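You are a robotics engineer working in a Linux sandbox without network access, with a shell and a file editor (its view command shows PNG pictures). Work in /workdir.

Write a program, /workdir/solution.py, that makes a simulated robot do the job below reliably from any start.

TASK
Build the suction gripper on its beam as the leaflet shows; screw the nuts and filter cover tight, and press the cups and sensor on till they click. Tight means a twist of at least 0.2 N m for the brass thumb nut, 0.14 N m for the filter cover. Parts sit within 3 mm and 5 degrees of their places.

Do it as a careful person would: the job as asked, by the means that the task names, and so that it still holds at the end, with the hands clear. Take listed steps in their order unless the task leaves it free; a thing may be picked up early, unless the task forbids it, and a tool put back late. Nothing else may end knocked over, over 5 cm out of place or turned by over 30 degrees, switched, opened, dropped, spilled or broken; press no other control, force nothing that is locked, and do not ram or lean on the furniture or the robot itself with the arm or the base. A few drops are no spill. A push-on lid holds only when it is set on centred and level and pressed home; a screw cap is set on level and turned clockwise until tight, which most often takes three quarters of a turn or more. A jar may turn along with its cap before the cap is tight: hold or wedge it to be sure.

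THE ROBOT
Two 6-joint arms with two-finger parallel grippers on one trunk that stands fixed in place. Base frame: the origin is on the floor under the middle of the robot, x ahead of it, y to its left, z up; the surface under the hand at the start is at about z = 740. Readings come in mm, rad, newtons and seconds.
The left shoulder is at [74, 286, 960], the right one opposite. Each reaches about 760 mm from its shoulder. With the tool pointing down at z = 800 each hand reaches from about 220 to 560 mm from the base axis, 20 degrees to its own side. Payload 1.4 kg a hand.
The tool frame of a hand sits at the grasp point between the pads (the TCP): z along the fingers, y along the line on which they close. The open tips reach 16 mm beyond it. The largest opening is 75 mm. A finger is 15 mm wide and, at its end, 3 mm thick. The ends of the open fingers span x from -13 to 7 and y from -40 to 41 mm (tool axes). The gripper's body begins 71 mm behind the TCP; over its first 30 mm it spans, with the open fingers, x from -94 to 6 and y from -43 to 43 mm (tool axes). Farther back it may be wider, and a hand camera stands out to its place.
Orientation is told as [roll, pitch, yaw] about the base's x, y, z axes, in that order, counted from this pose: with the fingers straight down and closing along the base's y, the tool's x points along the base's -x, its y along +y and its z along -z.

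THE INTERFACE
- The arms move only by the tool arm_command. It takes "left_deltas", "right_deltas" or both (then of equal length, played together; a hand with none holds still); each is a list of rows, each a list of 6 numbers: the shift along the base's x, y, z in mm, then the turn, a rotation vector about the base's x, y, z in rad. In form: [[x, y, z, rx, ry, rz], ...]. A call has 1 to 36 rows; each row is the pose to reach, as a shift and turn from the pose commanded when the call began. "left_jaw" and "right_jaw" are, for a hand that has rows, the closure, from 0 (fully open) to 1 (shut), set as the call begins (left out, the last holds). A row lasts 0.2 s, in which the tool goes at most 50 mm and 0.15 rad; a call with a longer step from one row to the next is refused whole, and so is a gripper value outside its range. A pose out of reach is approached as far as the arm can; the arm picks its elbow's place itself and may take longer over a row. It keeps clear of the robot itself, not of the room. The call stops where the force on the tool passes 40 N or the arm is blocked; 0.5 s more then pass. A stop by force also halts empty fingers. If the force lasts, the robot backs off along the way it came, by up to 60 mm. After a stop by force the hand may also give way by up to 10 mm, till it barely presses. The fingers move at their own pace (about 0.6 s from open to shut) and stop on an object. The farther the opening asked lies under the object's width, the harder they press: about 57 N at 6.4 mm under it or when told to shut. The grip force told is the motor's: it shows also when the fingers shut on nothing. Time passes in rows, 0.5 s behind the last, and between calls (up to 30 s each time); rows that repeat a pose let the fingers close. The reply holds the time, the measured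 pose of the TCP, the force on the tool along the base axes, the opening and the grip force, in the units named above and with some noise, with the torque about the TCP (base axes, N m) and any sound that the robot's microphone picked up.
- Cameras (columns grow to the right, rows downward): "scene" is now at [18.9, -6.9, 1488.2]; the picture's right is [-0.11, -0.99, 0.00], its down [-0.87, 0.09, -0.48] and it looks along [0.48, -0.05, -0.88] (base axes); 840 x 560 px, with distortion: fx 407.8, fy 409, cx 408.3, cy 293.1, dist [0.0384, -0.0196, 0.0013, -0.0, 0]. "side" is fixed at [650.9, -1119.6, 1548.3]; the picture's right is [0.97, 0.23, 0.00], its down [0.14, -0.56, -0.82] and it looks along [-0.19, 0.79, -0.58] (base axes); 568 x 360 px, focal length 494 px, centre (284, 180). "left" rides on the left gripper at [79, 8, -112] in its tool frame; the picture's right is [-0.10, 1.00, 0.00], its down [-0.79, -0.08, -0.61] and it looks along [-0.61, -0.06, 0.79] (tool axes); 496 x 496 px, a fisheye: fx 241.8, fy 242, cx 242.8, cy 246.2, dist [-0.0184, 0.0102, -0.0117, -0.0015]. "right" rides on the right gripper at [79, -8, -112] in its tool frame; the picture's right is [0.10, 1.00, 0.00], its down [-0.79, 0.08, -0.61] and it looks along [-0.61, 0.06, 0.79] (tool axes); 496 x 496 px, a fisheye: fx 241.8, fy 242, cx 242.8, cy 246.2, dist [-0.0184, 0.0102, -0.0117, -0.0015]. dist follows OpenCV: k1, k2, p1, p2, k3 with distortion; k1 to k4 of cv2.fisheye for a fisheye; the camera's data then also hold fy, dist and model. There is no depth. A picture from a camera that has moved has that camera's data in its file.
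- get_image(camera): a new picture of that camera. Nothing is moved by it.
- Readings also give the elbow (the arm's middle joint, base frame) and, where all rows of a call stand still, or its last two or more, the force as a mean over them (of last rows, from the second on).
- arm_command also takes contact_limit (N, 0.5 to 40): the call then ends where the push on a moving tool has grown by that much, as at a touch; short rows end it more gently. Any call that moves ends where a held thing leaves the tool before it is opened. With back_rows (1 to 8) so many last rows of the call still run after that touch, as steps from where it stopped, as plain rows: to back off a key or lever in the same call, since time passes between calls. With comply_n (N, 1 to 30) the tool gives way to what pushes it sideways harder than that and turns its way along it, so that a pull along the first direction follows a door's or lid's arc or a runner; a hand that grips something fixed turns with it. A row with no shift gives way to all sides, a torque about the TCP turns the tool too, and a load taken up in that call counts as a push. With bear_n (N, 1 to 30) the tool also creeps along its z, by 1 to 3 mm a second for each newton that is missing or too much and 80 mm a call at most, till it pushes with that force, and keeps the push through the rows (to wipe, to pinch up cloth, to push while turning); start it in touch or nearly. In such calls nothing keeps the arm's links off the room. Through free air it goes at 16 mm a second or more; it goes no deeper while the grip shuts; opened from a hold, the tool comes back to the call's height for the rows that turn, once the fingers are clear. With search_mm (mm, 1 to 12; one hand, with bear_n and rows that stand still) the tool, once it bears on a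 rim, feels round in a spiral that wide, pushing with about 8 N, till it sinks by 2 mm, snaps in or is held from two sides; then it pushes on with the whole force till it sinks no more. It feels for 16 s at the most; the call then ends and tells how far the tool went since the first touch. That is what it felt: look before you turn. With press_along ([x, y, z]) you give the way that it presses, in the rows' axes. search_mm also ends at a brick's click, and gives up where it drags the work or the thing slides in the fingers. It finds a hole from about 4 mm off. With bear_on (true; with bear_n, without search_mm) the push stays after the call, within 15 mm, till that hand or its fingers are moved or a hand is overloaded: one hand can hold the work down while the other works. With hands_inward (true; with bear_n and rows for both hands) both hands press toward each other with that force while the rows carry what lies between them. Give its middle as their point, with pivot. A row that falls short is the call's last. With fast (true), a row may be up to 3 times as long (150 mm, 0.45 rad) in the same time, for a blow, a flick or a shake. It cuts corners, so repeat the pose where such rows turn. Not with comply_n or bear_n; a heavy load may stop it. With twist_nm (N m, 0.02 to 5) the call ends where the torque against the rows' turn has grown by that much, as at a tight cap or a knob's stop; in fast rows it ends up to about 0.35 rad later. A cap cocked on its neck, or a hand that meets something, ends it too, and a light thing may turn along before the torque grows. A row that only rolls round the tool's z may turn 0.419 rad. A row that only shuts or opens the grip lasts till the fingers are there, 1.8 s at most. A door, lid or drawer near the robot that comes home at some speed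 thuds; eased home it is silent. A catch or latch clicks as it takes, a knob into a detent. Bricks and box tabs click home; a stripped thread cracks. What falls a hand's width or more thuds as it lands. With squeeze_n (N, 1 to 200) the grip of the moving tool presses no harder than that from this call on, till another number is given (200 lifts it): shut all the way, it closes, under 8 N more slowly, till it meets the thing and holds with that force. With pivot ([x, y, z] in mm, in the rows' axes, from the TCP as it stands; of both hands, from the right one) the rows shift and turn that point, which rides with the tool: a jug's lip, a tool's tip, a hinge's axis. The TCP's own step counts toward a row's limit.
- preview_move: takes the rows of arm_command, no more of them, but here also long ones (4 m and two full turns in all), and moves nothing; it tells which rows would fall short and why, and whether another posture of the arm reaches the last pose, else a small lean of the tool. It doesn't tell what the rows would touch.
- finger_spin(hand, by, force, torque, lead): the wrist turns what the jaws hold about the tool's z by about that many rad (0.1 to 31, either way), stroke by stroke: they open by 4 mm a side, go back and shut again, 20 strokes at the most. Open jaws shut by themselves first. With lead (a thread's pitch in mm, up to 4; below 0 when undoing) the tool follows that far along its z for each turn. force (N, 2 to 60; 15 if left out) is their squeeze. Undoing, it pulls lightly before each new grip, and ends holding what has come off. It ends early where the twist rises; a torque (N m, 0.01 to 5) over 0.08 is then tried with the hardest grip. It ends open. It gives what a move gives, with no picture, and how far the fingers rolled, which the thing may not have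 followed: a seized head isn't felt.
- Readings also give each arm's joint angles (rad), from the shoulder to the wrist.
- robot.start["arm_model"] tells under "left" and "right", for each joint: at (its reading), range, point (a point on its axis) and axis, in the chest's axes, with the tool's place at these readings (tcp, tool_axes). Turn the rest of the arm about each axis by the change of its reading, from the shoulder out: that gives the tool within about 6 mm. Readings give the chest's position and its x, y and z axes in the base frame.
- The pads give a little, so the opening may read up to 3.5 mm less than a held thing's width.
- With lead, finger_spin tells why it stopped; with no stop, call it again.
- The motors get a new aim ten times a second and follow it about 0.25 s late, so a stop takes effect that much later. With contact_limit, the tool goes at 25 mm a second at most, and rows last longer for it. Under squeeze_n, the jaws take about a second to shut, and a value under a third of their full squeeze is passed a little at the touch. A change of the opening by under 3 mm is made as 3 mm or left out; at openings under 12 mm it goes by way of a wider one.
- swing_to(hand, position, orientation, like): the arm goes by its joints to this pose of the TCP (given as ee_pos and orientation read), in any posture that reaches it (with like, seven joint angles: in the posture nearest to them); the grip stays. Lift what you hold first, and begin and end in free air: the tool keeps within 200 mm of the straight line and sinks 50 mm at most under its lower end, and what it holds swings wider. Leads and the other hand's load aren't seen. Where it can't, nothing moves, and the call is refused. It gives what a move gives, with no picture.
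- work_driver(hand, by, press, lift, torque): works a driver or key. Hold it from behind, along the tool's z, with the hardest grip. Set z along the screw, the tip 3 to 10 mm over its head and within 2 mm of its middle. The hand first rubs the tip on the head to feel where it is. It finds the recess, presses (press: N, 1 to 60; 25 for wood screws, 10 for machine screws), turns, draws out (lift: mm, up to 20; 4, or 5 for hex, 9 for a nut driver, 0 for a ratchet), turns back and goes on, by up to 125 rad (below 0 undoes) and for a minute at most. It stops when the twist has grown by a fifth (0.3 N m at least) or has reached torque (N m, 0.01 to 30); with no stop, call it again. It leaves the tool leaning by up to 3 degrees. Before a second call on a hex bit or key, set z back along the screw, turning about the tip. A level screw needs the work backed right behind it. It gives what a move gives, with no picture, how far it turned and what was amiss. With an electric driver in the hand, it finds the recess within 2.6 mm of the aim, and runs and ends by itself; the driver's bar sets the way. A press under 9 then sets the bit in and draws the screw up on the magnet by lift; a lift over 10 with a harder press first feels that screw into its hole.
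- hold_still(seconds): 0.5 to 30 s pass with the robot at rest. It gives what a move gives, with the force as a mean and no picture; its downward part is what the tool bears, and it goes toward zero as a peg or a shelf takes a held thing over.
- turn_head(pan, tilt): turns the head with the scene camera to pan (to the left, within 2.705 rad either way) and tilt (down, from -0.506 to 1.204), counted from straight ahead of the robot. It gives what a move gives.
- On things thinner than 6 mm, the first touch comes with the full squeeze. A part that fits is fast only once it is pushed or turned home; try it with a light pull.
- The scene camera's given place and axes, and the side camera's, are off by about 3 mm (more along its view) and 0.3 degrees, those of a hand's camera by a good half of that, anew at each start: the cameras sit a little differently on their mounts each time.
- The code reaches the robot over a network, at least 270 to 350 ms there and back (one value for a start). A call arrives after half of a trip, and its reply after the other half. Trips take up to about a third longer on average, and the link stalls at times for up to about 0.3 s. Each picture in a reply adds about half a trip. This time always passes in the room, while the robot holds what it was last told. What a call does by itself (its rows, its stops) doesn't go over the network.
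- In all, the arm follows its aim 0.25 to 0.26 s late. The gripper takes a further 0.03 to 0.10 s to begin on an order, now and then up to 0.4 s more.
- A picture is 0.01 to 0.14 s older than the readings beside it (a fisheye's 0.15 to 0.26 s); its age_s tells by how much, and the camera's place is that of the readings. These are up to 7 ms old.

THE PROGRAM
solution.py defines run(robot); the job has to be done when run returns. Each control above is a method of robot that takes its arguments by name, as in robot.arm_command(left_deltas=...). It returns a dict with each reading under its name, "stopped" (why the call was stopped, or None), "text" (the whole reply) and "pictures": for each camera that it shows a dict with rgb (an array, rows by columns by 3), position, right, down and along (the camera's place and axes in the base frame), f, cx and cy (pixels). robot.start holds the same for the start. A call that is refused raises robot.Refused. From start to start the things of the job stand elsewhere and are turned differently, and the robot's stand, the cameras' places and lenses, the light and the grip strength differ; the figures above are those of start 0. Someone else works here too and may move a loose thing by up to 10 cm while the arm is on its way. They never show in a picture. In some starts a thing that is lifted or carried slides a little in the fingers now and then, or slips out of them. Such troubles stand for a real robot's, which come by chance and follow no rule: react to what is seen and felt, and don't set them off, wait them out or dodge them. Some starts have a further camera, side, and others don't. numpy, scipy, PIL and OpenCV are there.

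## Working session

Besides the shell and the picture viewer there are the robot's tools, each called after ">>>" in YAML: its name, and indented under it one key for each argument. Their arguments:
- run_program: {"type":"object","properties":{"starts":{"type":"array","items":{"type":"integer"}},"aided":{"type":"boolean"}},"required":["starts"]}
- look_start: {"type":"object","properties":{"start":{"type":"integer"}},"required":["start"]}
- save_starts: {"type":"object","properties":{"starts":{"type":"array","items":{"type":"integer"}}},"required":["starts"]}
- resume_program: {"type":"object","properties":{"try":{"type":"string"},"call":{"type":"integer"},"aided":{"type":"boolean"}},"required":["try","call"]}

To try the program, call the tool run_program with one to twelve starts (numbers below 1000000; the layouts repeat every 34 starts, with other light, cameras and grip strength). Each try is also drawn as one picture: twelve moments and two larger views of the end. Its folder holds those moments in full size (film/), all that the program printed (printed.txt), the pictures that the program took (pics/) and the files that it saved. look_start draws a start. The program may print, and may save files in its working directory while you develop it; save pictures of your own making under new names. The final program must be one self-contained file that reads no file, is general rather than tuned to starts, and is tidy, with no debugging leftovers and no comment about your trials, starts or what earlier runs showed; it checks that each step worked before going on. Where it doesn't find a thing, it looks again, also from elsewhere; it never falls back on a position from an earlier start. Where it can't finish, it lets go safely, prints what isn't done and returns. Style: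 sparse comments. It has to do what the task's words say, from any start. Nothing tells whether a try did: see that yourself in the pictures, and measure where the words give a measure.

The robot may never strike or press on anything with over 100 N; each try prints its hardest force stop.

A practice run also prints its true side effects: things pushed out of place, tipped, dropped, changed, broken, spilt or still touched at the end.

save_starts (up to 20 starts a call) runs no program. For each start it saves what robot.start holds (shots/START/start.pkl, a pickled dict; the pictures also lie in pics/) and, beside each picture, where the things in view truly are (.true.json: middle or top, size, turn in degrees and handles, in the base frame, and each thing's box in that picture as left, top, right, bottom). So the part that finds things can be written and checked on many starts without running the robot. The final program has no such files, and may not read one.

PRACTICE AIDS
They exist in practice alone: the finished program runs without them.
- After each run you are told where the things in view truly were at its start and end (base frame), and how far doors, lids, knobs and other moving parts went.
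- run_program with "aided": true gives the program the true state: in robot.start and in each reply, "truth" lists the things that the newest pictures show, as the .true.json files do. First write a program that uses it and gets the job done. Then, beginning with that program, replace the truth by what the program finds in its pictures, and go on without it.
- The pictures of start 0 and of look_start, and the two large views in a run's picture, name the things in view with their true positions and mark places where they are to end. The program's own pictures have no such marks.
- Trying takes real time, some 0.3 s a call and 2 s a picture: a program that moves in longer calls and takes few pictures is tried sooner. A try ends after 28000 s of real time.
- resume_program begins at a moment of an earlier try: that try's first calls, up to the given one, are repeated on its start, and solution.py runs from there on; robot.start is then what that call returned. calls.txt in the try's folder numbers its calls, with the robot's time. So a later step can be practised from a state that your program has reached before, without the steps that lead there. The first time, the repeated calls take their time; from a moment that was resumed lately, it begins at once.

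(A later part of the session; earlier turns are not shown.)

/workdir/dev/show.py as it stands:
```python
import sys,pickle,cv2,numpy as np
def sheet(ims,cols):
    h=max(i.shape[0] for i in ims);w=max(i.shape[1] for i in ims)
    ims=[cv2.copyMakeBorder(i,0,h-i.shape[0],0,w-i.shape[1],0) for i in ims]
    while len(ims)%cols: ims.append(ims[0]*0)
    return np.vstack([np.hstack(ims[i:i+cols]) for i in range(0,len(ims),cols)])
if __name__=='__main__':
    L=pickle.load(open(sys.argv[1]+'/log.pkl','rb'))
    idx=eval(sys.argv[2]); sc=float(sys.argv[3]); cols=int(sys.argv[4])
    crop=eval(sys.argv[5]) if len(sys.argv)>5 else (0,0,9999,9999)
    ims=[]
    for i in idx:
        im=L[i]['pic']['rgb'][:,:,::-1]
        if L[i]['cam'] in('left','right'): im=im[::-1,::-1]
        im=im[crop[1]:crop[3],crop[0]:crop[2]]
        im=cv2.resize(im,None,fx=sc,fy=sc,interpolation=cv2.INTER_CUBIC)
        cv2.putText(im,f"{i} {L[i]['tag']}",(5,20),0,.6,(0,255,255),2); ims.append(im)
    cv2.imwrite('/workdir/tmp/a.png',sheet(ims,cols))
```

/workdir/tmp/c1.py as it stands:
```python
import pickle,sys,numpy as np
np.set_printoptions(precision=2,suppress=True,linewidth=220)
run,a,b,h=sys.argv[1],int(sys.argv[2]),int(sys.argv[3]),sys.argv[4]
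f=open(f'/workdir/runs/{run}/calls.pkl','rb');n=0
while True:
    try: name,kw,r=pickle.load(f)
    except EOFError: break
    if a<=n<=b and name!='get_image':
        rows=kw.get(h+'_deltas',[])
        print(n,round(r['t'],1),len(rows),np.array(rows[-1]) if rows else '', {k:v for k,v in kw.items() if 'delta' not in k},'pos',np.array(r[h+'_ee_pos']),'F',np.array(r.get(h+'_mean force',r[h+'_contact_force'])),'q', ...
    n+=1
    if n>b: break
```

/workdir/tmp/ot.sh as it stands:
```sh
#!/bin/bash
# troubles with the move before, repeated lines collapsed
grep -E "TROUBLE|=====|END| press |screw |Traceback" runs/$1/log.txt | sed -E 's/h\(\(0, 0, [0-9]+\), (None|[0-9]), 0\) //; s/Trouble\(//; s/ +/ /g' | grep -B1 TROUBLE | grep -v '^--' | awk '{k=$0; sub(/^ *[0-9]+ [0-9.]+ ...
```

```bash
cd /workdir; cat tmp/ps.py; python3 tmp/ps.py "050_*" 0 | cut -c1-200
```

```text
import glob,sys,re,numpy as np
for f in sorted(glob.glob(f'/workdir/runs/{sys.argv[1]}/log.txt')):
    L=open(f).read().splitlines();print(f.split('/')[-2]);seat=None;cur=None
    for l in L:
        m=re.search(r'SEAT \[\s*(\S+)\s+(\S+?)\]',l)
        if m: seat=(m[1],m[2])
        if ' press cup' in l or ' press sensor' in l: cur=[l.split()[0],seat,re.sub(r'\s+',' ',l.split('press ')[1])];n=0;first=None
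        if cur and ' above ' in l: cur.append('h0=%.1f'%float(l.split()[-1]))
        if cur and ' touch ' in l: cur.append(re.sub(r'\s+',' ',l.split('touch ')[1]))
        if cur and '  force ' in l:
            n+=1;last=re.sub(r'\s+',' ',l.split('force ')[1]).split('] [')[0]+']';first=first or last
        if cur and ' pressed ' in l:
            if n>int(sys.argv[2]): print('  ',*cur,'n',n,first,'..',last,l.split()[3])
            cur=None
050_start41
   776 ('604.', '-157.') cup right [15. 35.] h0=1.9 [ 0.37 -0.58 23.67] n 1 19 0.1 [ 1.2 -0.21 -6.38] .. 19 0.1 [ 1.2 -0.21 -6.38] True
   849 ('604.', '121.') cup left [-15. 35.] h0=1.8 [-1.42 0.08 20.82] n 2 19 0.1 [ 1.3 0.34 -2.93] .. 23 0.1 [ 1.76 0.31 -3.67] True
   1128 ('604.', '28.') cup left [-30. 45.] h0=2.1 [ 0.31 -0.14 20.8 ] n 2 19 0.1 [ 2.84 0.15 -2.14] .. 23 0.1 [ 3.48 0.18 -3.08] True
   1292 ('603.', '-65.') cup left [-37.5 55. ] h0=4.2 [-1.6 -0.28 22.98] n 6 19 0.1 [ 1.37 0.08 -1.79] .. 32 0.15 [ 5.51 5.49 -3.23] False
   1323 ('603.', '-65.') cup right [22.5 65. ] h0=2.0 [ 0.78 0.8 20.54] n 5 19 0.1 [ 1.42 0.01 -1.09] .. 28 0.35 [ 4.42 -4.65 -6.03] True
   1502 ('491.', '121.') cup left [-22.5 30. ] h0=2.7 [-0.22 0.6 24.38] n 3 19 0.1 [-3.42 0.09 -4.09] .. 25 0.25 [-7.41 0.12 -4.9 ] True
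   1628 ('491.', '-64.') cup right [30. 30.] h0=2.3 [-0.58 0.48 23.35] n 6 19 0.1 [-4.46 1.86 -4.29] .. 32 0.15 [-3.82 3.25 -5.11] False
   1651 ('491.', '-64.') cup right [30. 30.] h0=3.1 [-2.17 0.3 22.12] n 1 19 0.1 [-2.15 0.1 -2.02] .. 19 0.1 [-2.15 0.1 -2.02] True
   1684 ('491.', '-157.') cup right [15. 30.] h0=2.0 [-0.7 -0.52 23.33] n 1 19 0.1 [-2. -0.47 -2.54] .. 19 0.1 [-2. -0.47 -2.54] True
   1751 ('491.', '28.') cup right [37.5 30. ] h0=3.0 [-0.95 0.2 22.54] n 1 19 0.1 [-3.49 0.08 -2.89] .. 19 0.1 [-3.49 0.08 -2.89] True
050_start42
   809 ('648.', '171.') cup left [-15. 40.] h0=1.0 [-0.56 0.05 20.73] n 2 19 0.1 [ 1.21 0.44 -1.84] .. 23 0.1 [ 1.96 1.02 -5.86] True
   885 ('649.', '-107.') cup right [15. 45.] h0=1.7 [-0.68 0.03 21.89] n 2 19 0.1 [ 0.97 -0.02 -4.45] .. 23 0.1 [ 2.93 0.08 -6.83] True
   935 ('649.', '78.') cup left [-22.5 45. ] h0=1.4 [-0.58 0. 19.44] n 2 19 0.1 [ 3.68 0.14 -2.01] .. 23 0.1 [ 5.53 0.21 -4.67] True
   1005 ('649.', '-14.') cup right [22.5 55. ] h0=2.1 [-1.1 -0.13 20.88] n 6 19 0.1 [ 1.62 -0.62 -1.76] .. 32 0.15 [ 7.59 -3.81 -1.64] False
   1036 ('649.', '-14.') cup right [22.5 55. ] h0=2.1 [-1.11 0.05 28.74] n 1 19 0.1 [-15.83 -0.87 -36.57] .. 19 0.1 [-15.83 -0.87 -36.57] True
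   1079 ('536.', '170.') cup left [-15. 30.] h0=2.4 [-0.82 -0.1 22.05] n 1 19 0.1 [-4.11 -0.42 -3.31] .. 19 0.1 [-4.11 -0.42 -3.31] True
   1132 ('537.', '-107.') cup right [22.5 30. ] h0=2.6 [-0.44 0.19 24.23] n 2 19 0.1 [-5.52 0.16 -4.11] .. 23 0.1 [-5.23 0.15 -4.02] True
   1174 ('536.', '78.') cup left [-22.5 30. ] h0=2.5 [-0.47 0.06 21.69] n 5 19 0.1 [-3.63 -0.44 -4.53] .. 28 0.35 [-9.42 -1.51 -6.14] True
   1226 ('536.', '-14.') cup right [30. 30.] h0=2.1 [-0.36 0.54 25.16] n 1 19 0.1 [-6.57 0.59 -6.71] .. 19 0.1 [-6.57 0.59 -6.71] True
050_start43
   708 ('602.', '-157.') cup right [15. 35.] h0=2.5 [ 0.07 0.09 23.19] n 2 19 0.1 [ 0.09 -0. -3.86] .. 23 0.1 [ 1.31 -0.02 -5.84] True
   749 ('604.', '121.') cup left [-15. 35.] h0=1.1 [-0.76 0.13 21.92] n 2 19 0.1 [ 2.31 0.36 -4.12] .. 23 0.1 [ 1.28 0.81 -4.04] True
   800 ('603.', '-64.') cup right [22.5 40. ] h0=1.8 [-0.36 -0.04 21.3 ] n 2 19 0.1 [ 1.76 -0. -3.34] .. 23 0.1 [ 2.82 -0.25 -3.47] True
   837 ('603.', '28.') cup left [-30. 45.] h0=1.2 [-1.54 -0.13 19.25] n 1 19 0.1 [ 3.7 2.02 -2.15] .. 19 0.1 [ 3.7 2.02 -2.15] True
   876 ('491.', '121.') cup left [-22.5 30. ] h0=2.3 [-1.34 -0.1 22.47] n 1 19 0.1 [-3.72 0.08 -3.55] .. 19 0.1 [-3.72 0.08 -3.55] True
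   922 ('490.', '-64.') cup right [30. 30.] h0=3.2 [-1.03 0.29 22.84] n 1 19 0.1 [-5.11 0.56 -4.32] .. 19 0.1 [-5.11 0.56 -4.32] True
   969 ('490.', '-156.') cup right [15. 30.] h0=3.0 [-0.62 0.03 24.35] n 2 19 0.1 [-7.97 0.56 -4.96] .. 23 0.1 [-7.86 0.57 -5.81] True
   1022 ('491.', '29.') cup right [37.5 30. ] h0=2.1 [-0.22 -0.09 21.84] n 1 19 0.1 [-6.79 1.78 -4.54] .. 19 0.1 [-6.79 1.78 -4.54] True
050_start46
   664 ('497.', '-112.') cup right [22.5 30. ] h0=2.2 [-0.5 0.03 23.99] n 2 19 0.1 [ 1.43 -0.45 -4.7 ] .. 23 0.1 [ 2.15 -0.64 -6.59] True
   702 ('498.', '73.') cup left [-30. 30.] h0=1.4 [-0.96 -0.12 22.18] n 3 19 0.1 [ 0.85 0.95 -2.86] .. 25 0.25 [ 0.9 1.99 -4.98] True
   753 ('497.', '-20.') cup left [-37.5 30. ] h0=2.4 [ 0.63 -0.09 22.17] n 2 19 0.1 [ 0.34 0.55 -1.67] .. 23 0.1 [-2.23 1.58 -5.35] True
   790 ('498.', '165.') cup left [-15. 30.] h0=0.9 [ 0.75 0.16 22.68] n 6 19 0.1 [ 0.53 -0.01 -3.03] .. 32 0.15 [ 1.94 0.39 -5.94] False
   815 ('498.', '165.') cup left [-15. 30.] h0=2.6 [-1.46 0.4 22.91] n 2 19 0.1 [ 0.99 -0.04 -3.57] .. 23 0.1 [ 1.72 0.3 -3.75] True
   862 ('385.', '-111.') cup right [30. 30.] h0=3.0 [-0.91 0.05 24.22] n 2 19 0.1 [-5.08 0.14 -3.99] .. 23 0.1 [-5.97 0.24 -5.11] True
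   909 ('386.', '73.') cup left [-37.5 30. ] h0=2.7 [-2.57 -0.07 21.39] n 1 19 0.1 [-4.35 -1.54 -4.52] .. 19 0.1 [-4.35 -1.54 -4.52] True
   959 ('385.', '-19.') cup left [-45. 30.] h0=2.2 [-1.04 0.1 20.7 ] n 2 19 0.1 [-3.53 -1.68 -2.43] .. 23 0.1 [-4.65 -2.62 -3.93] True
   996 ('386.', '166.') cup left [-22.5 30. ] h0=2.7 [-0.32 -0.33 23.08] n 2 19 0.1 [-7.18 -0.09 -3.44] .. 23 0.1 [-7.41 -0.09 -4.98] True
050_start48
   897 ('594.', '-159.') cup right [15. 30.] h0=2.4 [-1.07 0.89 21.86] n 6 19 0.1 [ 0.44 -0.01 -4.26] .. 32 0.15 [ 4.88 -0.07 -7.15] False
   920 ('594.', '-159.') cup right [15. 30.] h0=2.5 [-2.89 0.07 20.08] n 2 19 0.1 [ 4.02 -0.94 -1.61] .. 23 0.1 [ 4.36 -0.95 -3.39] True
   1054 ('594.', '118.') cup left [-22.5 35. ] h0=2.1 [ 0.78 0.24 25.17] n 2 19 0.1 [ 0.98 0.98 -5.26] .. 23 0.1 [ 1.81 1.04 -6.74] True
   1095 ('594.', '-67.') cup right [22.5 40. ] h0=2.5 [-1.29 -0.18 20.98] n 2 19 0.1 [ 3.44 -0.64 -2.59] .. 23 0.1 [ 4.03 -0.63 -3.64] True
   1365 ('596.', '27.') cup left [-30. 40.] h0=1.5 [-2.93 -0.23 18.03] n 2 19 0.1 [ 3.19 0.83 -2.21] .. 23 0.1 [ 3.56 0.85 -3.79] True
   1432 ('482.', '-67.') cup right [30. 30.] h0=2.9 [-0.88 -0.8 23.02] n 1 19 0.1 [-4.44 0.17 -3.26] .. 19 0.1 [-4.44 0.17 -3.26] True
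   1484 ('482.', '26.') cup right [37.5 30. ] h0=2.0 [-1.27 -0.03 22.31] n 1 19 0.1 [-2.68 -0.01 -2.43] .. 19 0.1 [-2.68 -0.01 -2.43] True
   1673 ('482.', '-159.') cup right [15. 30.] h0=2.7 [-0.66 -0.31 23.1 ] n 2 19 0.1 [-7.49 -0.21 -3.69] .. 23 0.1 [-7.61 -0.21 -4.42] True
   1773 ('482.', '118.') cup left [-22.5 30. ] h0=1.4 [-0.09 -0.02 21.93] n 5 19 0.1 [ 0.36 -0.01 -0.02] .. 28 0.35 [-8.65 0.13 -5.98] True
050_start50
   1079 ('696.', '167.') cup left [-15. 50.] h0=2.1 [-1.31 0.11 20.13] n 2 19 0.1 [ 2. 0.14 -0.03] .. 23 0.1 [ 4.52 0.66 -3.29] True
   1121 ('696.', '-111.') cup right [15. 55.] h0=2.1 [-0.12 -0.05 20.37] n 5 19 0.1 [ 2.85 0.04 -0.99] .. 28 0.35 [ 4.98 -3.16 -4.13] True
   1193 ('696.', '74.') cup left [-22.5 60. ] h0=1.7 [-0.28 -0.04 23.8 ] n 5 19 0.1 [ 0.51 0.04 -1.09] .. 28 0.35 [ 4.58 4.51 -5.73] True
   1280 ('584.', '167.') cup left [-15. 30.] h0=1.4 [ 0.24 0.31 24.06] n 2 19 0.1 [-5.63 -0.08 -3.46] .. 23 0.1 [-6.69 -0.1 -4.43] True
   1318 ('584.', '-111.') cup right [22.5 35. ] h0=2.3 [-1.13 -0.43 21.33] n 1 19 0.1 [-2.52 0.17 -2.59] .. 19 0.1 [-2.52 0.17 -2.59] True
   1365 ('584.', '-18.') cup right [30. 40.] h0=2.3 [-0.15 0.28 20.79] n 1 19 0.1 [-3.34 0.18 -2.73] .. 19 0.1 [-3.34 0.18 -2.73] True
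050_start55
   948 ('598.', '-163.') cup right [15. 30.] h0=1.3 [-0.68 -0.24 23.05] n 1 19 0.1 [ 2.2 -0.94 -5.19] .. 19 0.1 [ 2.2 -0.94 -5.19] True
   1055 ('598.', '-70.') cup right [22.5 40. ] h0=1.2 [ 0.28 -0.05 24.16] n 2 19 0.1 [ 0.56 -0.07 -5.26] .. 23 0.1 [ 1.77 -0.43 -8.6 ] True
   1211 ('597.', '114.') cup left [-22.5 35. ] h0=1.3 [-1.17 -0.02 20.21] n 6 19 0.1 [ 1.19 0.08 -3.9 ] .. 32 0.15 [ 2.74 -0.73 -5.22] False
   1238 ('597.', '114.') cup left [-22.5 35. ] h0=1.9 [-1.98 -1.28 25.76] n 6 19 0.1 [ 2.72 -0.42 -4.36] .. 32 0.15 [ 4.78 -1.89 -7.2 ] False
   1341 ('598.', '22.') cup left [-30. 40.] h0=1.4 [-0.88 -0.04 19.24] n 1 19 0.1 [ 2.73 0.14 -2.95] .. 19 0.1 [ 2.73 0.14 -2.95] True
   1385 ('597.', '114.') cup right [37.5 60. ] h0=2.3 [-1.9 -0.03 23.7 ] n 1 19 0.1 [-23.41 -2.25 -50.56] .. 19 0.1 [-23.41 -2.25 -50.56] True
   1431 ('485.', '114.') cup left [-22.5 30. ] h0=3.0 [-0.41 -0.46 22.86] n 1 19 0.1 [-5.86 -0.91 -4.6 ] .. 19 0.1 [-5.86 -0.91 -4.6 ] True
   1476 ('486.', '-163.') cup right [15. 30.] h0=2.9 [-1.85 -0.07 22.72] n 2 19 0.1 [-4.14 1.97 -3.39] .. 23 0.1 [-3.5 1.91 -3.59] True
050_start59
   941 ('603.', '-151.') cup right [15. 35.] h0=2.0 [-0.31 -0.05 20.79] n 2 19 0.1 [ 2.27 -0.02 -2.88] .. 23 0.1 [ 2. -0.02 -3.97] True
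   1000 ('603.', '-58.') cup right [22.5 40. ] h0=1.7 [-0.27 -0.32 22.54] n 1 19 0.1 [ 2.48 -0.87 -4.05] .. 19 0.1 [ 2.48 -0.87 -4.05] True
   1080 ('603.', '34.') cup left [-22.5 40. ] h0=1.9 [-0.54 0.25 20.45] n 2 19 0.1 [ 1.67 0.27 -2.56] .. 23 0.1 [ 1.75 0.26 -3.99] True
   1163 ('603.', '127.') cup right [37.5 60. ] h0=1.9 [-1.49 -0.35 22.59] n 6 19 0.1 [ 0.63 -1.48 -4.64] .. 32 0.15 [ 2.97 -6.99 3.32] False
   1197 ('603.', '127.') cup right [37.5 60. ] h0=1.7 [-2.05 0.44 22.08] n 6 19 0.1 [ 0.46 -0.11 -2.85] .. 32 0.15 [ 6.06 -3.53 9.85] False
   1306 ('490.', '-58.') cup right [30. 30.] h0=3.3 [-0.83 -0.11 22.62] n 2 19 0.1 [-4.42 1.11 -3.58] .. 23 0.1 [-4.7 1.13 -4.24] True
   1343 ('490.', '-151.') cup right [22.5 30. ] h0=2.9 [-0.76 -0.36 23.63] n 2 19 0.1 [-6.19 0.57 -4.08] .. 23 0.1 [-6.26 0.58 -4.29] True
   1397 ('490.', '34.') cup right [37.5 30. ] h0=2.5 [ 0.22 -0.52 23.85] n 6 19 0.1 [-4.53 1.54 -5.59] .. 32 0.15 [-7.32 6.19 -6.42] False
   1471 ('490.', '126.') cup left [-22.5 30. ] h0=1.9 [-0.09 -0.25 22.82] n 2 19 0.1 [-5.12 0.02 -3.62] .. 23 0.1 [-5.87 0.03 -4.65] True
050_start62
   841 ('652.', '-159.') cup right [15. 45.] h0=1.8 [-1.44 0.04 20.23] n 4 19 0.1 [ 1.11 -0.05 -1.64] .. 28 0 [ 4.23 -0.6 -4.09] True
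   932 ('651.', '119.') cup left [-15. 45.] h0=1.6 [-1.36 -0.37 19.84] n 3 19 0.1 [ 2.27 -0.09 -2.04] .. 25 0.25 [ 2.69 1.74 -4.54] True
   980 ('652.', '-66.') cup right [22.5 50. ] h0=1.5 [-0.9 0. 18.99] n 6 19 0.1 [ 2.57 -0.15 -1.95] .. 32 0.15 [ 0.59 -2.61 -1.81] False
   1005 ('652.', '-66.') cup right [22.5 50. ] h0=1.7 [-2.25 0.06 21.04] n 1 19 0.1 [-18.78 -0.07 -36.38] .. 19 0.1 [-18.78 -0.07 -36.38] True
   1071 ('652.', '26.') cup right [30. 60.] h0=2.0 [-0.81 -0.22 25.06] n 1 19 0.1 [-5.01 0.05 -4.33] .. 19 0.1 [-5.01 0.05 -4.33] True
   1121 ('539.', '-159.') cup right [15. 30.] h0=3.0 [-1.55 -0.09 22.43] n 1 19 0.1 [-4.13 0.25 -2.51] .. 19 0.1 [-4.13 0.25 -2.51] True
   1167 ('539.', '119.') cup left [-22.5 30. ] h0=2.5 [-0.41 -0.15 22.54] n 1 19 0.1 [-3.76 -0.08 -2.07] .. 19 0.1 [-3.76 -0.08 -2.07] True
   1209 ('539.', '-66.') cup right [22.5 30. ] h0=2.5 [-1.1 0.01 22.6 ] n 2 19 0.1 [-2.99 0.36 -1.37] .. 23 0.1 [-6.26 1.26 -4.19] True
   1294 ('539.', '26.') cup left [-30. 30.] h0=2.4 [-0.85 0.44 22.57] n 5 19 0.1 [-4.7 -0.75 -3.64] .. 28 0.35 [-6.24 -2.42 -4.88] True
050_start63
   776 ('557.', '23.') cup left [-30. 35.] h0=1.5 [ 0.64 0. 22.34] n 2 19 0.1 [-1.29 0.22 -5.88] .. 23 0.1 [-1.38 0.29 -7.12] True
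   826 ('556.', '-162.') cup right [15. 30.] h0=1.9 [-0.76 -0. 21.28] n 2 19 0.1 [ 1.16 0.02 -2.48] .. 23 0.1 [ 1.98 -0.4 -4.04] True
   871 ('558.', '115.') cup left [-22.5 30. ] h0=0.7 [-0.24 0.77 23.34] n 2 19 0.1 [ 1.37 0.4 -3.89] .. 23 0.1 [ 1.13 0.39 -5.78] True
   921 ('557.', '-69.') cup right [22.5 30. ] h0=2.3 [-0.69 0.12 22.69] n 1 19 0.1 [ 0.18 -1.45 -4.79] .. 19 0.1 [ 0.18 -1.45 -4.79] True
   957 ('444.', '-69.') cup right [30. 30.] h0=2.2 [-0.61 0.1 23.14] n 2 19 0.1 [-3.81 -1.05 -0.78] .. 23 0.1 [-7.57 -1.18 -4.43] True
   1002 ('445.', '24.') cup left [-37.5 30. ] h0=2.7 [-1.63 0.3 22.15] n 1 19 0.1 [-0.82 -0.37 -1.45] .. 19 0.1 [-0.82 -0.37 -1.45] True
   1055 ('444.', '-161.') cup right [22.5 30. ] h0=3.3 [-0.97 1.2 22.96] n 2 19 0.1 [-6.89 0.36 -3.71] .. 23 0.1 [-7.24 0.38 -4.56] True
   1322 ('446.', '116.') cup left [-22.5 30. ] h0=2.8 [-0.24 0.16 25.54] n 2 19 0.1 [-3.15 -0.55 -3.53] .. 23 0.1 [-6.11 -1.66 -7.04] True
050_start65
   649 ('549.', '-156.') cup right [15. 30.] h0=1.6 [-0.99 -0.03 22.89] n 2 19 0.1 [ 2.6 0.05 -2.94] .. 23 0.1 [ 3.13 -0.37 -4.98] True
   696 ('548.', '121.') cup left [-22.5 30. ] h0=1.4 [ 0.33 -0.42 22.97] n 2 19 0.1 [ 1.32 0.14 -4.36] .. 23 0.1 [ 0.89 1.2 -5.89] True
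   754 ('548.', '-64.') cup right [22.5 30. ] h0=2.0 [-0.32 0.16 22.09] n 1 19 0.1 [ 1.31 -0.85 -4.71] .. 19 0.1 [ 1.31 -0.85 -4.71] True
   1142 ('548.', '29.') cup left [-30. 35.] h0=1.3 [-0.26 0.42 22.99] n 1 19 0.1 [-0.03 1.16 -5.48] .. 19 0.1 [-0.03 1.16 -5.48] True
   1198 ('436.', '-156.') cup right [22.5 30. ] h0=2.7 [-1.19 0.88 23.72] n 2 19 0.1 [-6.34 0.31 -4.43] .. 23 0.1 [-7.1 0.35 -5.33] True
   1237 ('436.', '28.') cup left [-37.5 30. ] h0=2.5 [-1.97 0. 22.21] n 2 19 0.1 [-5.46 -1.48 -3.91] .. 23 0.1 [-5.6 -2.78 -5.14] True
   1284 ('436.', '-64.') cup left [-45. 30.] h0=2.4 [-1.74 0.4 21.25] n 5 19 0.1 [-2.86 -1.05 -2.91] .. 28 0.35 [-4.65 -4.03 -4.26] True
   1341 ('435.', '121.') cup left [-22.5 30. ] h0=2.4 [-1.26 -0.01 21.87] n 2 19 0.1 [-6.73 -0.04 -3.72] .. 23 0.1 [-7.71 -0.36 -5.08] True
050_start66
```

```bash
cd /workdir; awk '$1>=1066 && $1<=1160' runs/050_start55/log.txt | grep -v " look " | cut -c1-190 | head -70
```

```text
1066 2384.6   measure cup 0.89 93 [ 0.05 -0.08  0.17  0.53 -0.38  0.  ]
1066 2384.6 pressed True 0.17 [([598.0, -70.0, 825.0], 0, 100.0, [814.0, 837.0])]
1066 2384.6 checkpoint cpu 118
1066 2384.6 =====   4.3 cup       at [ 723. -244.] tilt 0 right h((0, 0, 13), None, 0) o39 pick(15,50) -> SEAT [598.  22.] (30,50)
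1069 2392.8   refit cup 0.55 91 [-0.29 -3.94 -1.13 -0.    0.    0.  ] [ 723.01 -244.18  751.52]
1071 2395.7   refit cup 0.71 67 [-0.01  0.48 -0.27  0.    0.   -0.  ] [ 722.72 -248.12  750.4 ]
1074 2401.1 at grasp [-0.02 -0.13  0.74  0.23 -0.54 -0.06]
1075 2403.1 closed 20.5 1.1 []
1078 2410.5   held cup 0.42 42 [-0.01 -0.11 -0.84 -0.06 -0.16  0.  ] 20.5 range -3.25 -0.14
1078 2410.5   slid? 0.78 48 [ 0.15  0.91 -0.97  1.64 -3.21 -0.01]
1078 2410.5   pin 0.62 31 [0.16 0.21 0.38]
1080 2413.4   held cup 0.27 76 [ 0.36  0.28  0.05 -0.02 -0.07 -0.01] 20.5 range -2.86 -0.17
1080 2413.4   slid? 0.76 51 [ 0.62  0.43 -0.    0.43 -0.84  0.  ]
1080 2413.4   pin 0.64 32 [0.17 0.78 0.51]
1085 2421.1   held cup 0.43 75 [-2.01 -1.44  1.71  2.57 -3.67 -0.05] 20.5 range -6.09 -0.22
1085 2421.1   slid? 0.54 39 [ 1.21 -0.07  1.99 -0.04  0.05  0.01]
1085 2421.1   slid? 0.7 50 [ 1.62  0.31  3.79 -0.87  1.21  0.01]
1085 2421.1   pin 0.58 25 [0.16 0.22 0.47]
1090 2427.8   held cup 0.72 49 [ 1.63  1.08  0.01  0.85 -1.63  0.02] 20.1 range -1.38 -0.18
1090 2427.8   pin 0.57 31 [0.1  0.12 0.31]
1091 2429.8    ! heard=thud
1095 2434.0   held cup 0.02 67 [ 0.07  0.06 -0.08  0.03 -0.02  0.  ] 20.1 range -3.2 -0.16
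1095 2434.0   slid? 0.39 69 [ 0.45  1.2  -5.35 -1.69  4.12 -0.03]
1095 2434.0   slid? 0.23 72 [-0.09  0.74 -2.3   4.83 -8.23  0.08]
1095 2434.0    absent? cup [599.64  22.7  837.9 ] 0.02 67.66 0.01
1095 2434.0 TROUBLE Moved('the cup is not in the fingers') 
1097 2438.4 checkpoint cpu 121
1103 2448.6   search 0.61 722 0.61 722 [0. 0. 0. 0. 0. 0.]
1103 2448.6   blob ['cup'] 0 [578.95  14.4 ] 0.77 0.28 ('cup', array([574.9,  14.9, 750.2]), 74)
```

```bash
cd /workdir; ls runs/050_start55/v | awk -F_ '$1>=1066 && $1<=1095' | tr '\n' ' '; cat dev/sv.py | head -30; python3 dev/sv.py 050_start55 "10[6789]*" 3 4 110; python3 tmp/c1.py 050_start55 1074 1095 right | cut -c1-200
```

```text
1066_measure.pkl 1069_refit.pkl 1071_refit.pkl 1078_held.pkl 1080_held.pkl 1085_held.pkl 1090_held.pkl 1095_held.pkl """sv.py RUN "glob,glob" [k] [cols] [crop around first body, px] : overlays of saved views -> tmp/a.png"""
import sys,glob;sys.path.insert(0,'/workdir/dev')
from prog import *
from show import sheet
k=float(sys.argv[3]) if len(sys.argv)>3 else 2;cols=int(sys.argv[4]) if len(sys.argv)>4 else 3;crop=int(sys.argv[5]) if len(sys.argv)>5 else 0
ims=[]
for f in sorted(sum((glob.glob(f'/workdir/runs/{sys.argv[1]}/v/{g}.pkl') for g in sys.argv[2].split(',')),[])):
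    v,Ts,shapes,others=pickle.load(open(f,'rb'));v.image=v.image.astype(np.float32);B=[Body(s[0],T,s[1]) if isinstance(s,tuple) else Body(s,T) for s,T in zip(shapes,Ts)]
    im=overlay(v,B if len(sys.argv)<7 else [],[o for o in others if all(norm(o.p-b.p)>1e-6 for b in B)],k)
    if crop:
        u=v.project(apply(B[0].T,B[0].shape.centre));u=(v.lens.size-1-u if v.lens.fisheye else u)
        im=cv2.getRectSubPix(im,(int(2*crop*k),int(2*crop*k)),tuple(float(x) for x in k*u))
    cv2.putText(im,f.split('/')[-1][:-4],(5,18),0,.6,(0,255,255),2);ims.append(im)
cv2.imwrite('/workdir/tmp/a.png',sheet(ims,cols))
1074 2401.1 3 [-2.44 -0.26 -4.84  0.    0.01 -0.  ] {'fast': True} pos [ 724.8 -241.9  748.7] F [ 2.4  0.1 -1.2] q [0.058, 1.382, 0.688, 0.255, 1.426, -0.093] None
1075 2403.1 6 [-0.73  0.17 -0.53 -0.    0.   -0.  ] {'squeeze_n': 200, 'right_jaw': 0.7266666666666667} pos [ 724.7 -242.1  748.9] F [ 2.83  0.36 -0.58] q [0.058, 1.381, 0.693, 0.253, 1.426, -0.093] N
1076 2406.9 15 [ -2.68  -0.19 110.87   0.     0.     0.  ] {} pos [ 727.4 -241.5  862.5] F [ 0.8  0.5 -0.4] q [0.058, 1.239, 0.532, 0.532, 1.424, -0.094] None
1077 2410.5 14 [-126.36  265.54  -14.98   -0.01   -0.01    0.26] {} pos [594.9  22.8 840.5] F [-1.7 -1.5 -0.3] q [0.546, 0.97, 1.131, 0.223, 1.592, 0.044] None
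1079 2413.4 7 [ 5.45 -5.89 -8.01 -0.03  0.06 -0.01] {} pos [606.5  20.2 843.5] F [-3.7 -2.4 -0.3] q [0.532, 1.031, 0.983, 0.337, 1.593, 0.049] None
1081 2416.1 6 [-3.83  7.02 -0.66 -0.01  0.02  0.02] {} pos [603.7  24.5 842.8] F [-3.1 -2.  -1.1] q [0.539, 1.056, 0.927, 0.394, 1.592, 0.047] None
1082 2417.9 5 [-0.56 -0.35 -0.54 -0.    0.   -0.  ] {} pos [602.4  23.6 842.1] F [-0.9 -1.3 -1. ] q [0.539, 1.056, 0.929, 0.398, 1.592, 0.049] None
1083 2419.7 5 [ 0.33  0.2   0.26  0.   -0.    0.  ] {} pos [600.9  25.  841.6] F [-0.9 -1.1 -0.8] q [0.543, 1.054, 0.932, 0.398, 1.592, 0.049] None
1084 2421.1 3 [ 1.32  0.63  3.6   0.   -0.01 -0.01] {'fast': True} pos [598.4  22.3 831.8] F [ 5.3  2.7 -0.2] q [0.543, 1.066, 0.937, 0.401, 1.592, 0.037] None
1086 2423.6 3 [-1.71 -1.65 -8.18 -0.02  0.01  0.01] {'fast': True} pos [601.6  23.4 833.7] F [ 1.5  1.  -0.2] q [0.543, 1.068, 0.935, 0.387, 1.592, 0.028] None
1087 2425.0 3 [ 2.68  1.16  1.82  0.   -0.02  0.01] {'fast': True} pos [601.5  24.6 833.9] F [-1.9 -1.1 -0.9] q [0.543, 1.07, 0.93, 0.389, 1.593, 0.038] None
1088 2426.3 3 [-0.09  0.42  0.09  0.01  0.   -0.01] {'fast': True} pos [598.2  22.7 831.8] F [-0.3 -0.7  0.2] q [0.543, 1.068, 0.932, 0.407, 1.593, 0.038] None
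1089 2427.8 3 [-3.2  -1.94 -2.36 -0.01  0.02 -0.  ] {'fast': True} pos [601.5  24.8 834.2] F [ 1.2  0.  -0.3] q [0.543, 1.068, 0.934, 0.387, 1.593, 0.038] None
1091 2429.8 3 [ 3.41  2.07  2.57  0.01 -0.02  0.  ] {'fast': True} pos [599.3  23.1 828.3] F [-0.9  0.  -0.6] q [0.545, 1.077, 0.93, 0.398, 1.593, 0.026] None
1092 2431.2 3 [-2.58 -1.89 -6.73 -0.02  0.01  0.01] {'fast': True} pos [599.3  20.9 832.6] F [3.3 2.2 0. ] q [0.543, 1.056, 0.962, 0.379, 1.604, 0.026] None
1093 2432.6 3 [ 0.72 -2.    5.04 -0.   -0.02 -0.01] {'fast': True} pos [602.9  22.7 833.3] F [ 3.4  2.  -0.5] q [0.543, 1.054, 0.972, 0.346, 1.606, 0.038] None
1094 2434.0 3 [ 4.41  3.21  2.84  0.02 -0.02 -0.01] {'fast': True} pos [603.1  23.1 833.4] F [0.5 0.  0.6] q [0.543, 1.056, 0.969, 0.347, 1.606, 0.049] None
```

View /workdir/tmp/a.png

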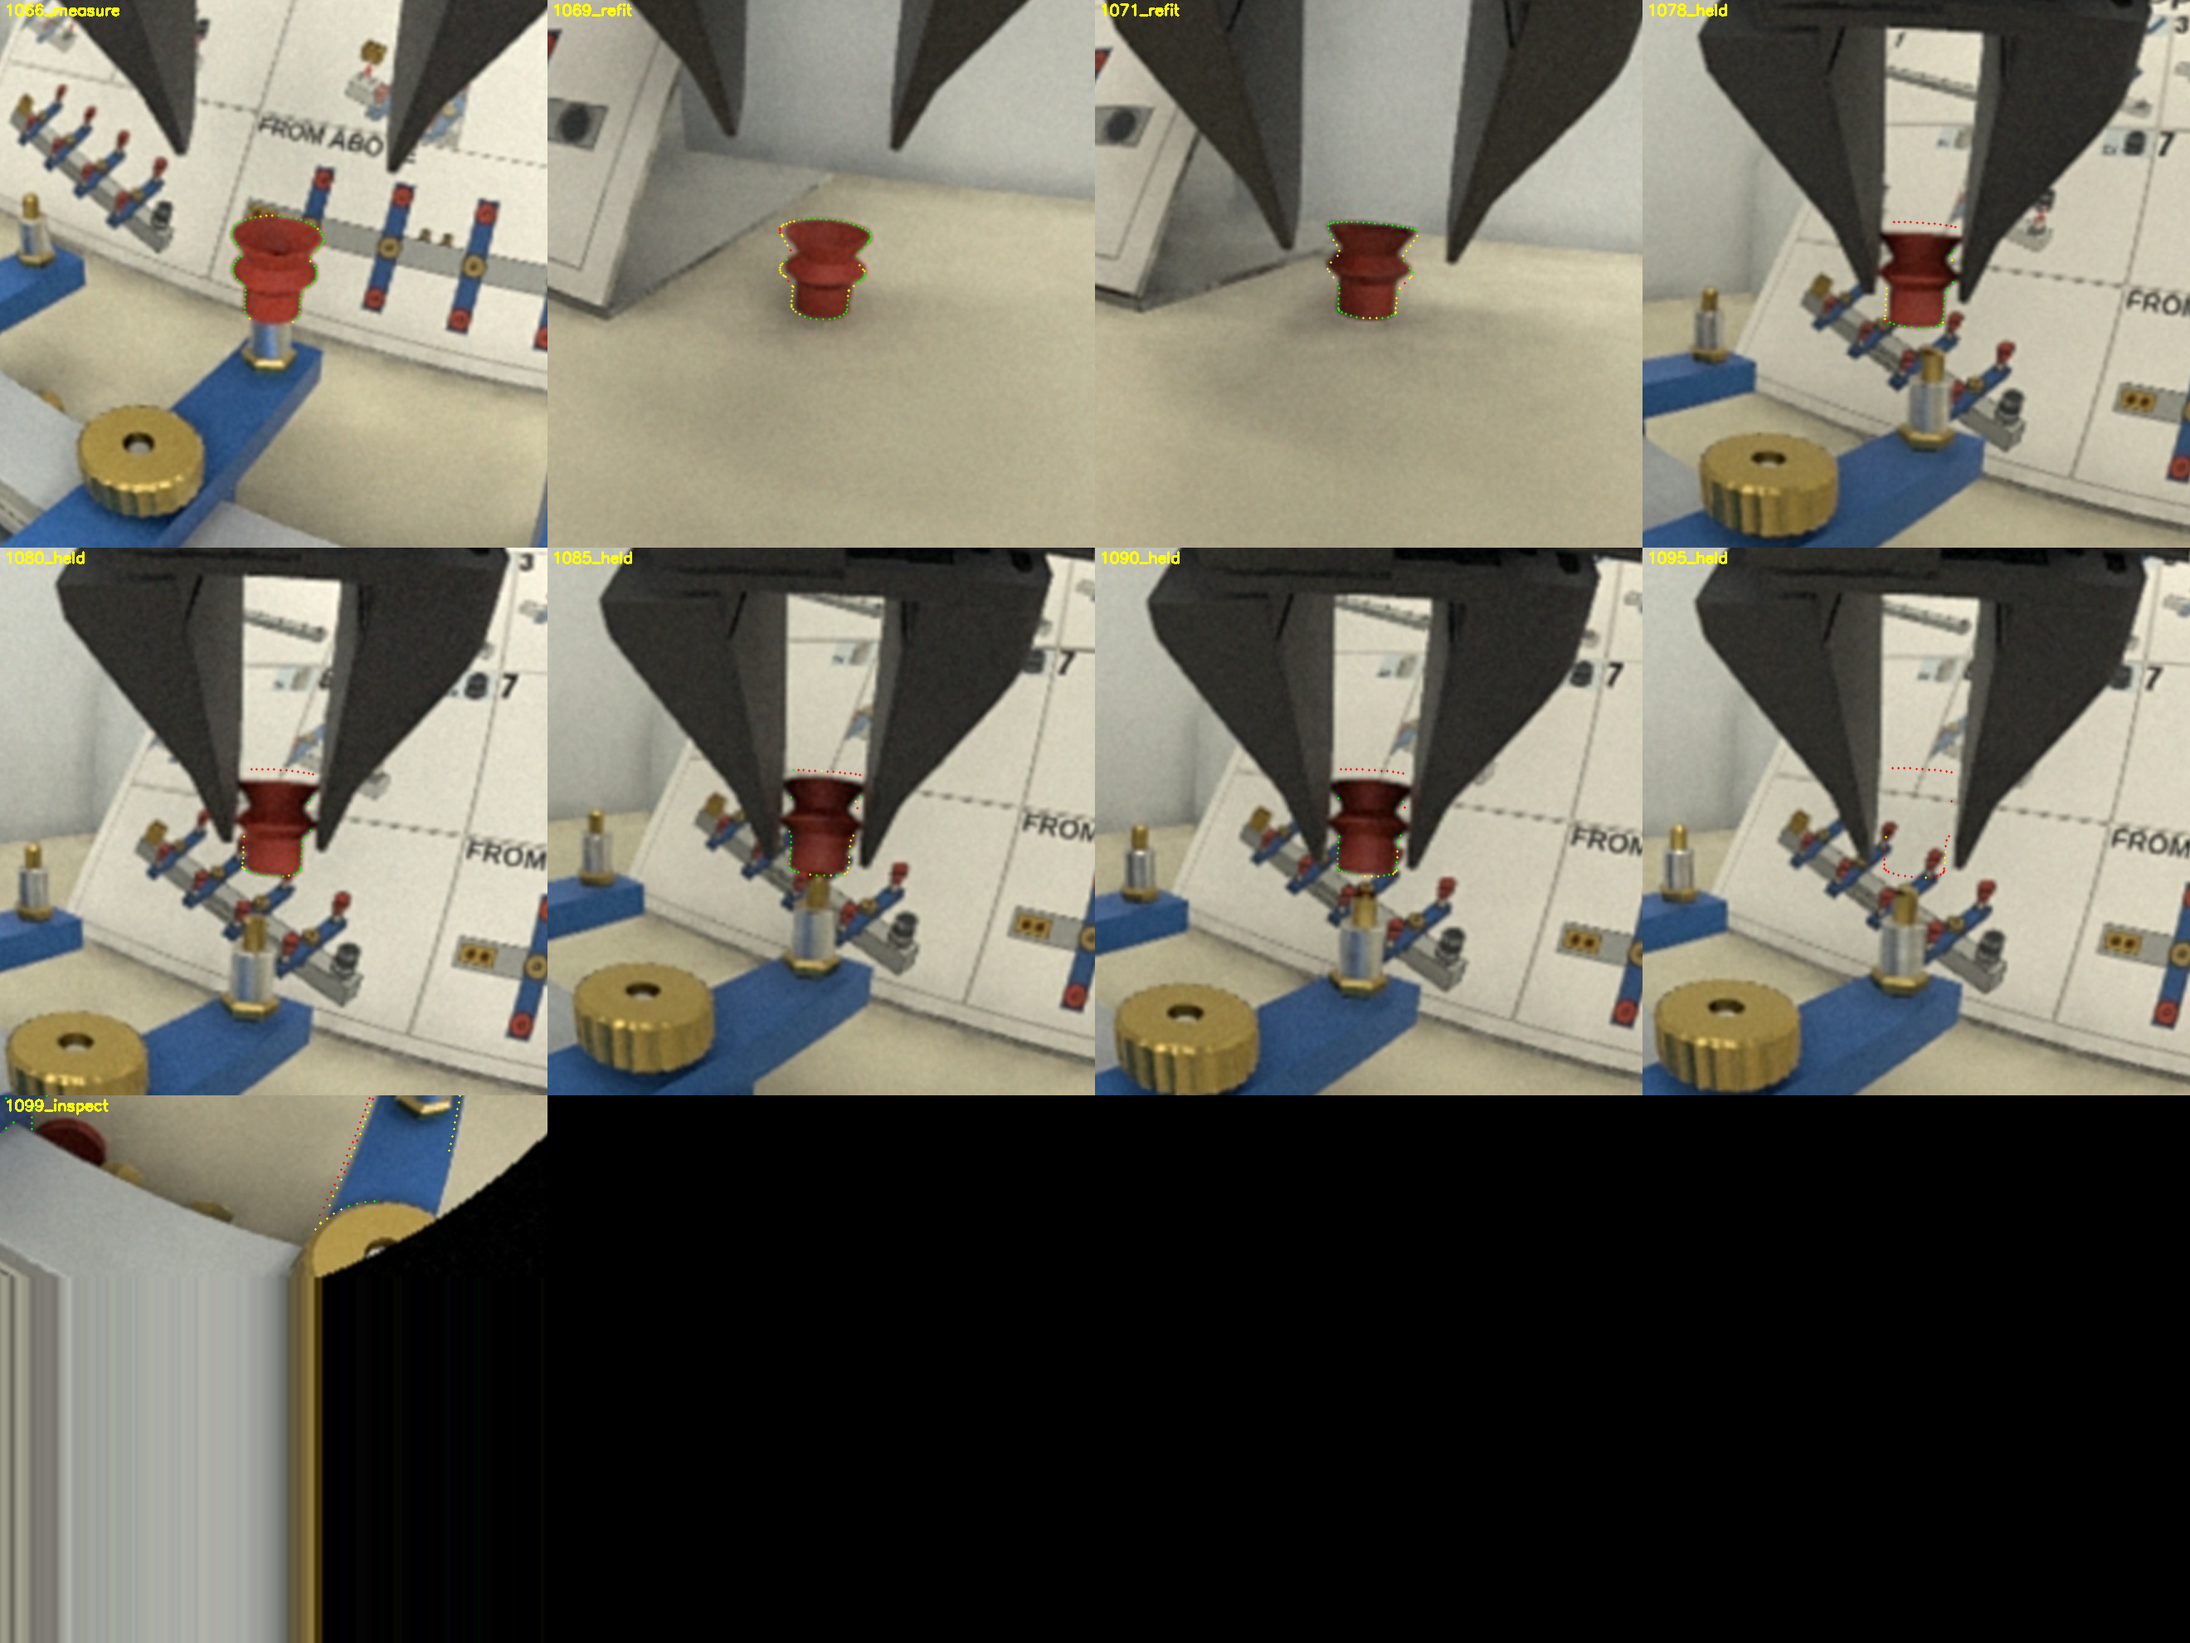

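```bash
cd /workdir; for s in 43 46 48 59 62 63 65; do echo "== $s"; bash tmp/ot.sh 050_start$s 130 | head -40; done; grep -c thud runs/050_*/log.txt
```

```text
== 43
 37 97.8 ===== 11.6 sensor at [ 606. -113.] tilt 90 right o50 pick(3,30) -> [ 332. -420.] (-30,30)
 41 110.7 TROUBLE Moved('the sensor lies the other way up') 
 64 151.5 ===== 11.3 sensor at [ 606. -113.] tilt 90 right o50 pick(3,25) -> [ 575. -400.] (-15,25)
 66 159.0 TROUBLE Moved('the sensor lies the other way up') 
== 46
 790 1921.9 press cup left [-15. 30.]
 813 1975.5 TROUBLE 'the cup did not click') 
== 48
 59 135.3 ===== 0.6 cross arm at [451. 91.] tilt 0 right o38 pick(57,25) -> SEAT [538. -67.] (-0,25)
 70 160.3 TROUBLE Moved('the cross arm is not in the fingers') 
 78 178.8 ===== 19.9 cross arm at [454. 75.] tilt 99 right h((0, 56.15, 35), None, 0) o28 pick(-23,55) -> [ 348. -438.] (-90,-30)
 82 189.3 TROUBLE Moved('a part nearby has been moved') 
 213 448.2 ===== 2.2 cross arm at [431. 249.] tilt 0 left o38 pick(-76,30) -> SEAT [538. 26.] (-0,30)
 235 485.4 TROUBLE 'the fingers did not take the cross arm') 
 237 489.1 ===== 3.6 cross arm at [430. 249.] tilt 0 left h((0, 28, 22), 0, 0) o38 pick(-76,25) -> SEAT [538. 26.] (-0,25)
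 249 509.6 TROUBLE Moved('the cross arm is not in the fingers') 
 897 2169.4 press cup right [15. 30.]
 918 2216.8 TROUBLE 'the cup did not click') 
1108 2512.8 ===== 3.3 cup at [ 648. -278.] tilt 0 right o39 pick(0,45) -> SEAT [594. 26.] (30,45)
1132 2553.1 TROUBLE Moved('the cup has turned in the fingers') 
1144 2573.3 ===== 2.1 cup at [426. 66.] tilt 0 left o39 pick(-30,40) -> SEAT [594. 26.] (-30,40)
1238 2707.2 TROUBLE Moved('the cup has slid off its pin') 
1250 2728.2 ===== 2.1 cup at [368. -10.] tilt 0 left o39 pick(-45,40) -> SEAT [595. 27.] (-30,40)
1275 2765.7 TROUBLE Moved('the cup has turned in the fingers') 
1288 2787.3 ===== 2.1 cup at [368. -15.] tilt 0 left o39 pick(-45,40) -> SEAT [595. 27.] (-30,40)
1302 2811.9 TROUBLE Moved('the cup has turned in the fingers') 
1381 2938.3 ===== 0.1 cup at [370. 303.] tilt 0 left o39 pick(0,20) -> SEAT [482. 118.] (-22,20)
1383 2943.7 TROUBLE Moved('the cup is not where it was') 
== 59
 193 392.0 ===== 0.2 nut at [317. 149.] tilt 0 left o42 pick(-30,20) -> SEAT [547. 126.] (-22,20)
 207 418.0 TROUBLE Moved('the nut is not in the fingers') 
 694 1762.0 ===== 1.4 cup at [ 475. -112.] tilt 0 left o39 pick(-38,35) -> SEAT [603. 126.] (-15,35)
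 719 1808.3 TROUBLE 'the hand does not get to the cup') 
 721 1811.9 ===== 1.2 cup at [453. -51.] tilt 0 left o39 pick(-38,35) -> SEAT [603. 126.] (-15,35)
 898 2069.7 TROUBLE 'the cup does not find its pin') 
1163 2506.5 press cup right [37.5 60. ]
1195 2585.8 TROUBLE 'the cup did not click') 
1197 2591.1 press cup right [37.5 60. ]
1225 2666.4 TROUBLE 'the cup did not click') 
1227 2671.6 press cup left [-22.5 60. ]
1243 2714.2 TROUBLE 'the left hand is held down') 
1397 2960.8 press cup right [37.5 30. ]
1419 3011.7 TROUBLE 'the cup did not click') 
1421 3016.2 press cup right [37.5 30. ]
1433 3039.9 TROUBLE 'the right hand is held down') 
== 62
 70 182.3 ===== 16.2 nut at [669. 30.] tilt 0 left o42 pick(-22,40) -> [480. 280.] (0,40)
 86 221.3 TROUBLE 'the left arm fell short') 
 88 226.3 ===== 17.1 nut at [669. 32.] tilt 0 left o42 pick(0,45) -> [480. 280.] (0,45)
 112 269.3 TROUBLE 'the hand does not get to the nut') 
 114 274.0 ===== 15.0 nut at [670. 36.] tilt 0 left o34 pick(-38,45) -> [480. 280.] (0,45)
 116 279.1 TROUBLE Moved('no room for the fingers at the nut') 
 406 951.4 ===== 2.0 nut at [477. 280.] tilt 0 left o42 pick(0,40) -> SEAT [595. 26.] (-22,40)
 408 955.7 TROUBLE Moved('a part nearby has been moved') 
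 946 2338.1 ===== 4.0 cup at [ 713. -320.] tilt 0 right o39 pick(-7,50) -> SEAT [652. -66.] (22,50)
 951 2352.6 TROUBLE Moved('no room for the fingers at the cup') 
 980 2415.2 press cup right [22.5 50. ]
1003 2469.8 TROUBLE 'the cup did not click') 
1047 2548.0 press cup right [30. 60.]
1069 2596.3 TROUBLE 'the right hand is held down') 
== 63
 79 184.8 ===== 0.4 cross arm at [357. 92.] tilt 0 right o38 pick(90,20) -> SEAT [ 500. -162.] (-0,20)
 83 194.5 TROUBLE Moved('a part nearby has been moved') 
1067 2454.4 ===== 1.2 cup at [ 412. -336.] tilt 0 right o39 pick(-7,35) -> SEAT [446. 116.] (45,35)
1184 2623.4 TROUBLE Moved('the cup has turned in the fingers') 
1198 2647.4 ===== 0.1 cup at [310. 5.] tilt 0 left o39 pick(-52,20) -> SEAT [446. 116.] (-22,20)
1201 2656.9 TROUBLE Moved('the cup is not where it was') 
1209 2677.0 ===== 7.4 cup at [311. 6.] tilt 85 right o39 pick(49,-15) -> [345. 75.] (45,55)
1215 2708.3 TROUBLE Moved('a part nearby has been moved') 
== 65
 764 1896.8 ===== 4.1 cup at [ 710. -246.] tilt 0 right o39 pick(30,50) -> SEAT [548. 29.] (38,50)
1066 2334.0 TROUBLE 'the cup does not find its pin') 
1069 2337.7 TROUBLE 'no place for the cup') 
1072 2342.6 ===== unload 4.8 cup at [546. 25.] tilt 2 right o37 pick(37,55) -> [332. 82.] (45,55)
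1076 2351.9 TROUBLE 'the right hand met something') 
1353 2841.9 ===== 0.1 filter at [ 318. -346.] tilt 0 right o32 pick(-15,15) -> SEAT [ 493. -216.] (7,15)
1389 2908.8 TROUBLE 'the filter does not sit on its seat') 
runs/050_start41/log.txt:0
runs/050_start42/log.txt:0
runs/050_start43/log.txt:0
runs/050_start46/log.txt:0
runs/050_start48/log.txt:0
runs/050_start50/log.txt:0
runs/050_start55/log.txt:2
runs/050_start59/log.txt:0
runs/050_start62/log.txt:0
runs/050_start63/log.txt:0
runs/050_start65/log.txt:0
runs/050_start66/log.txt:0
```

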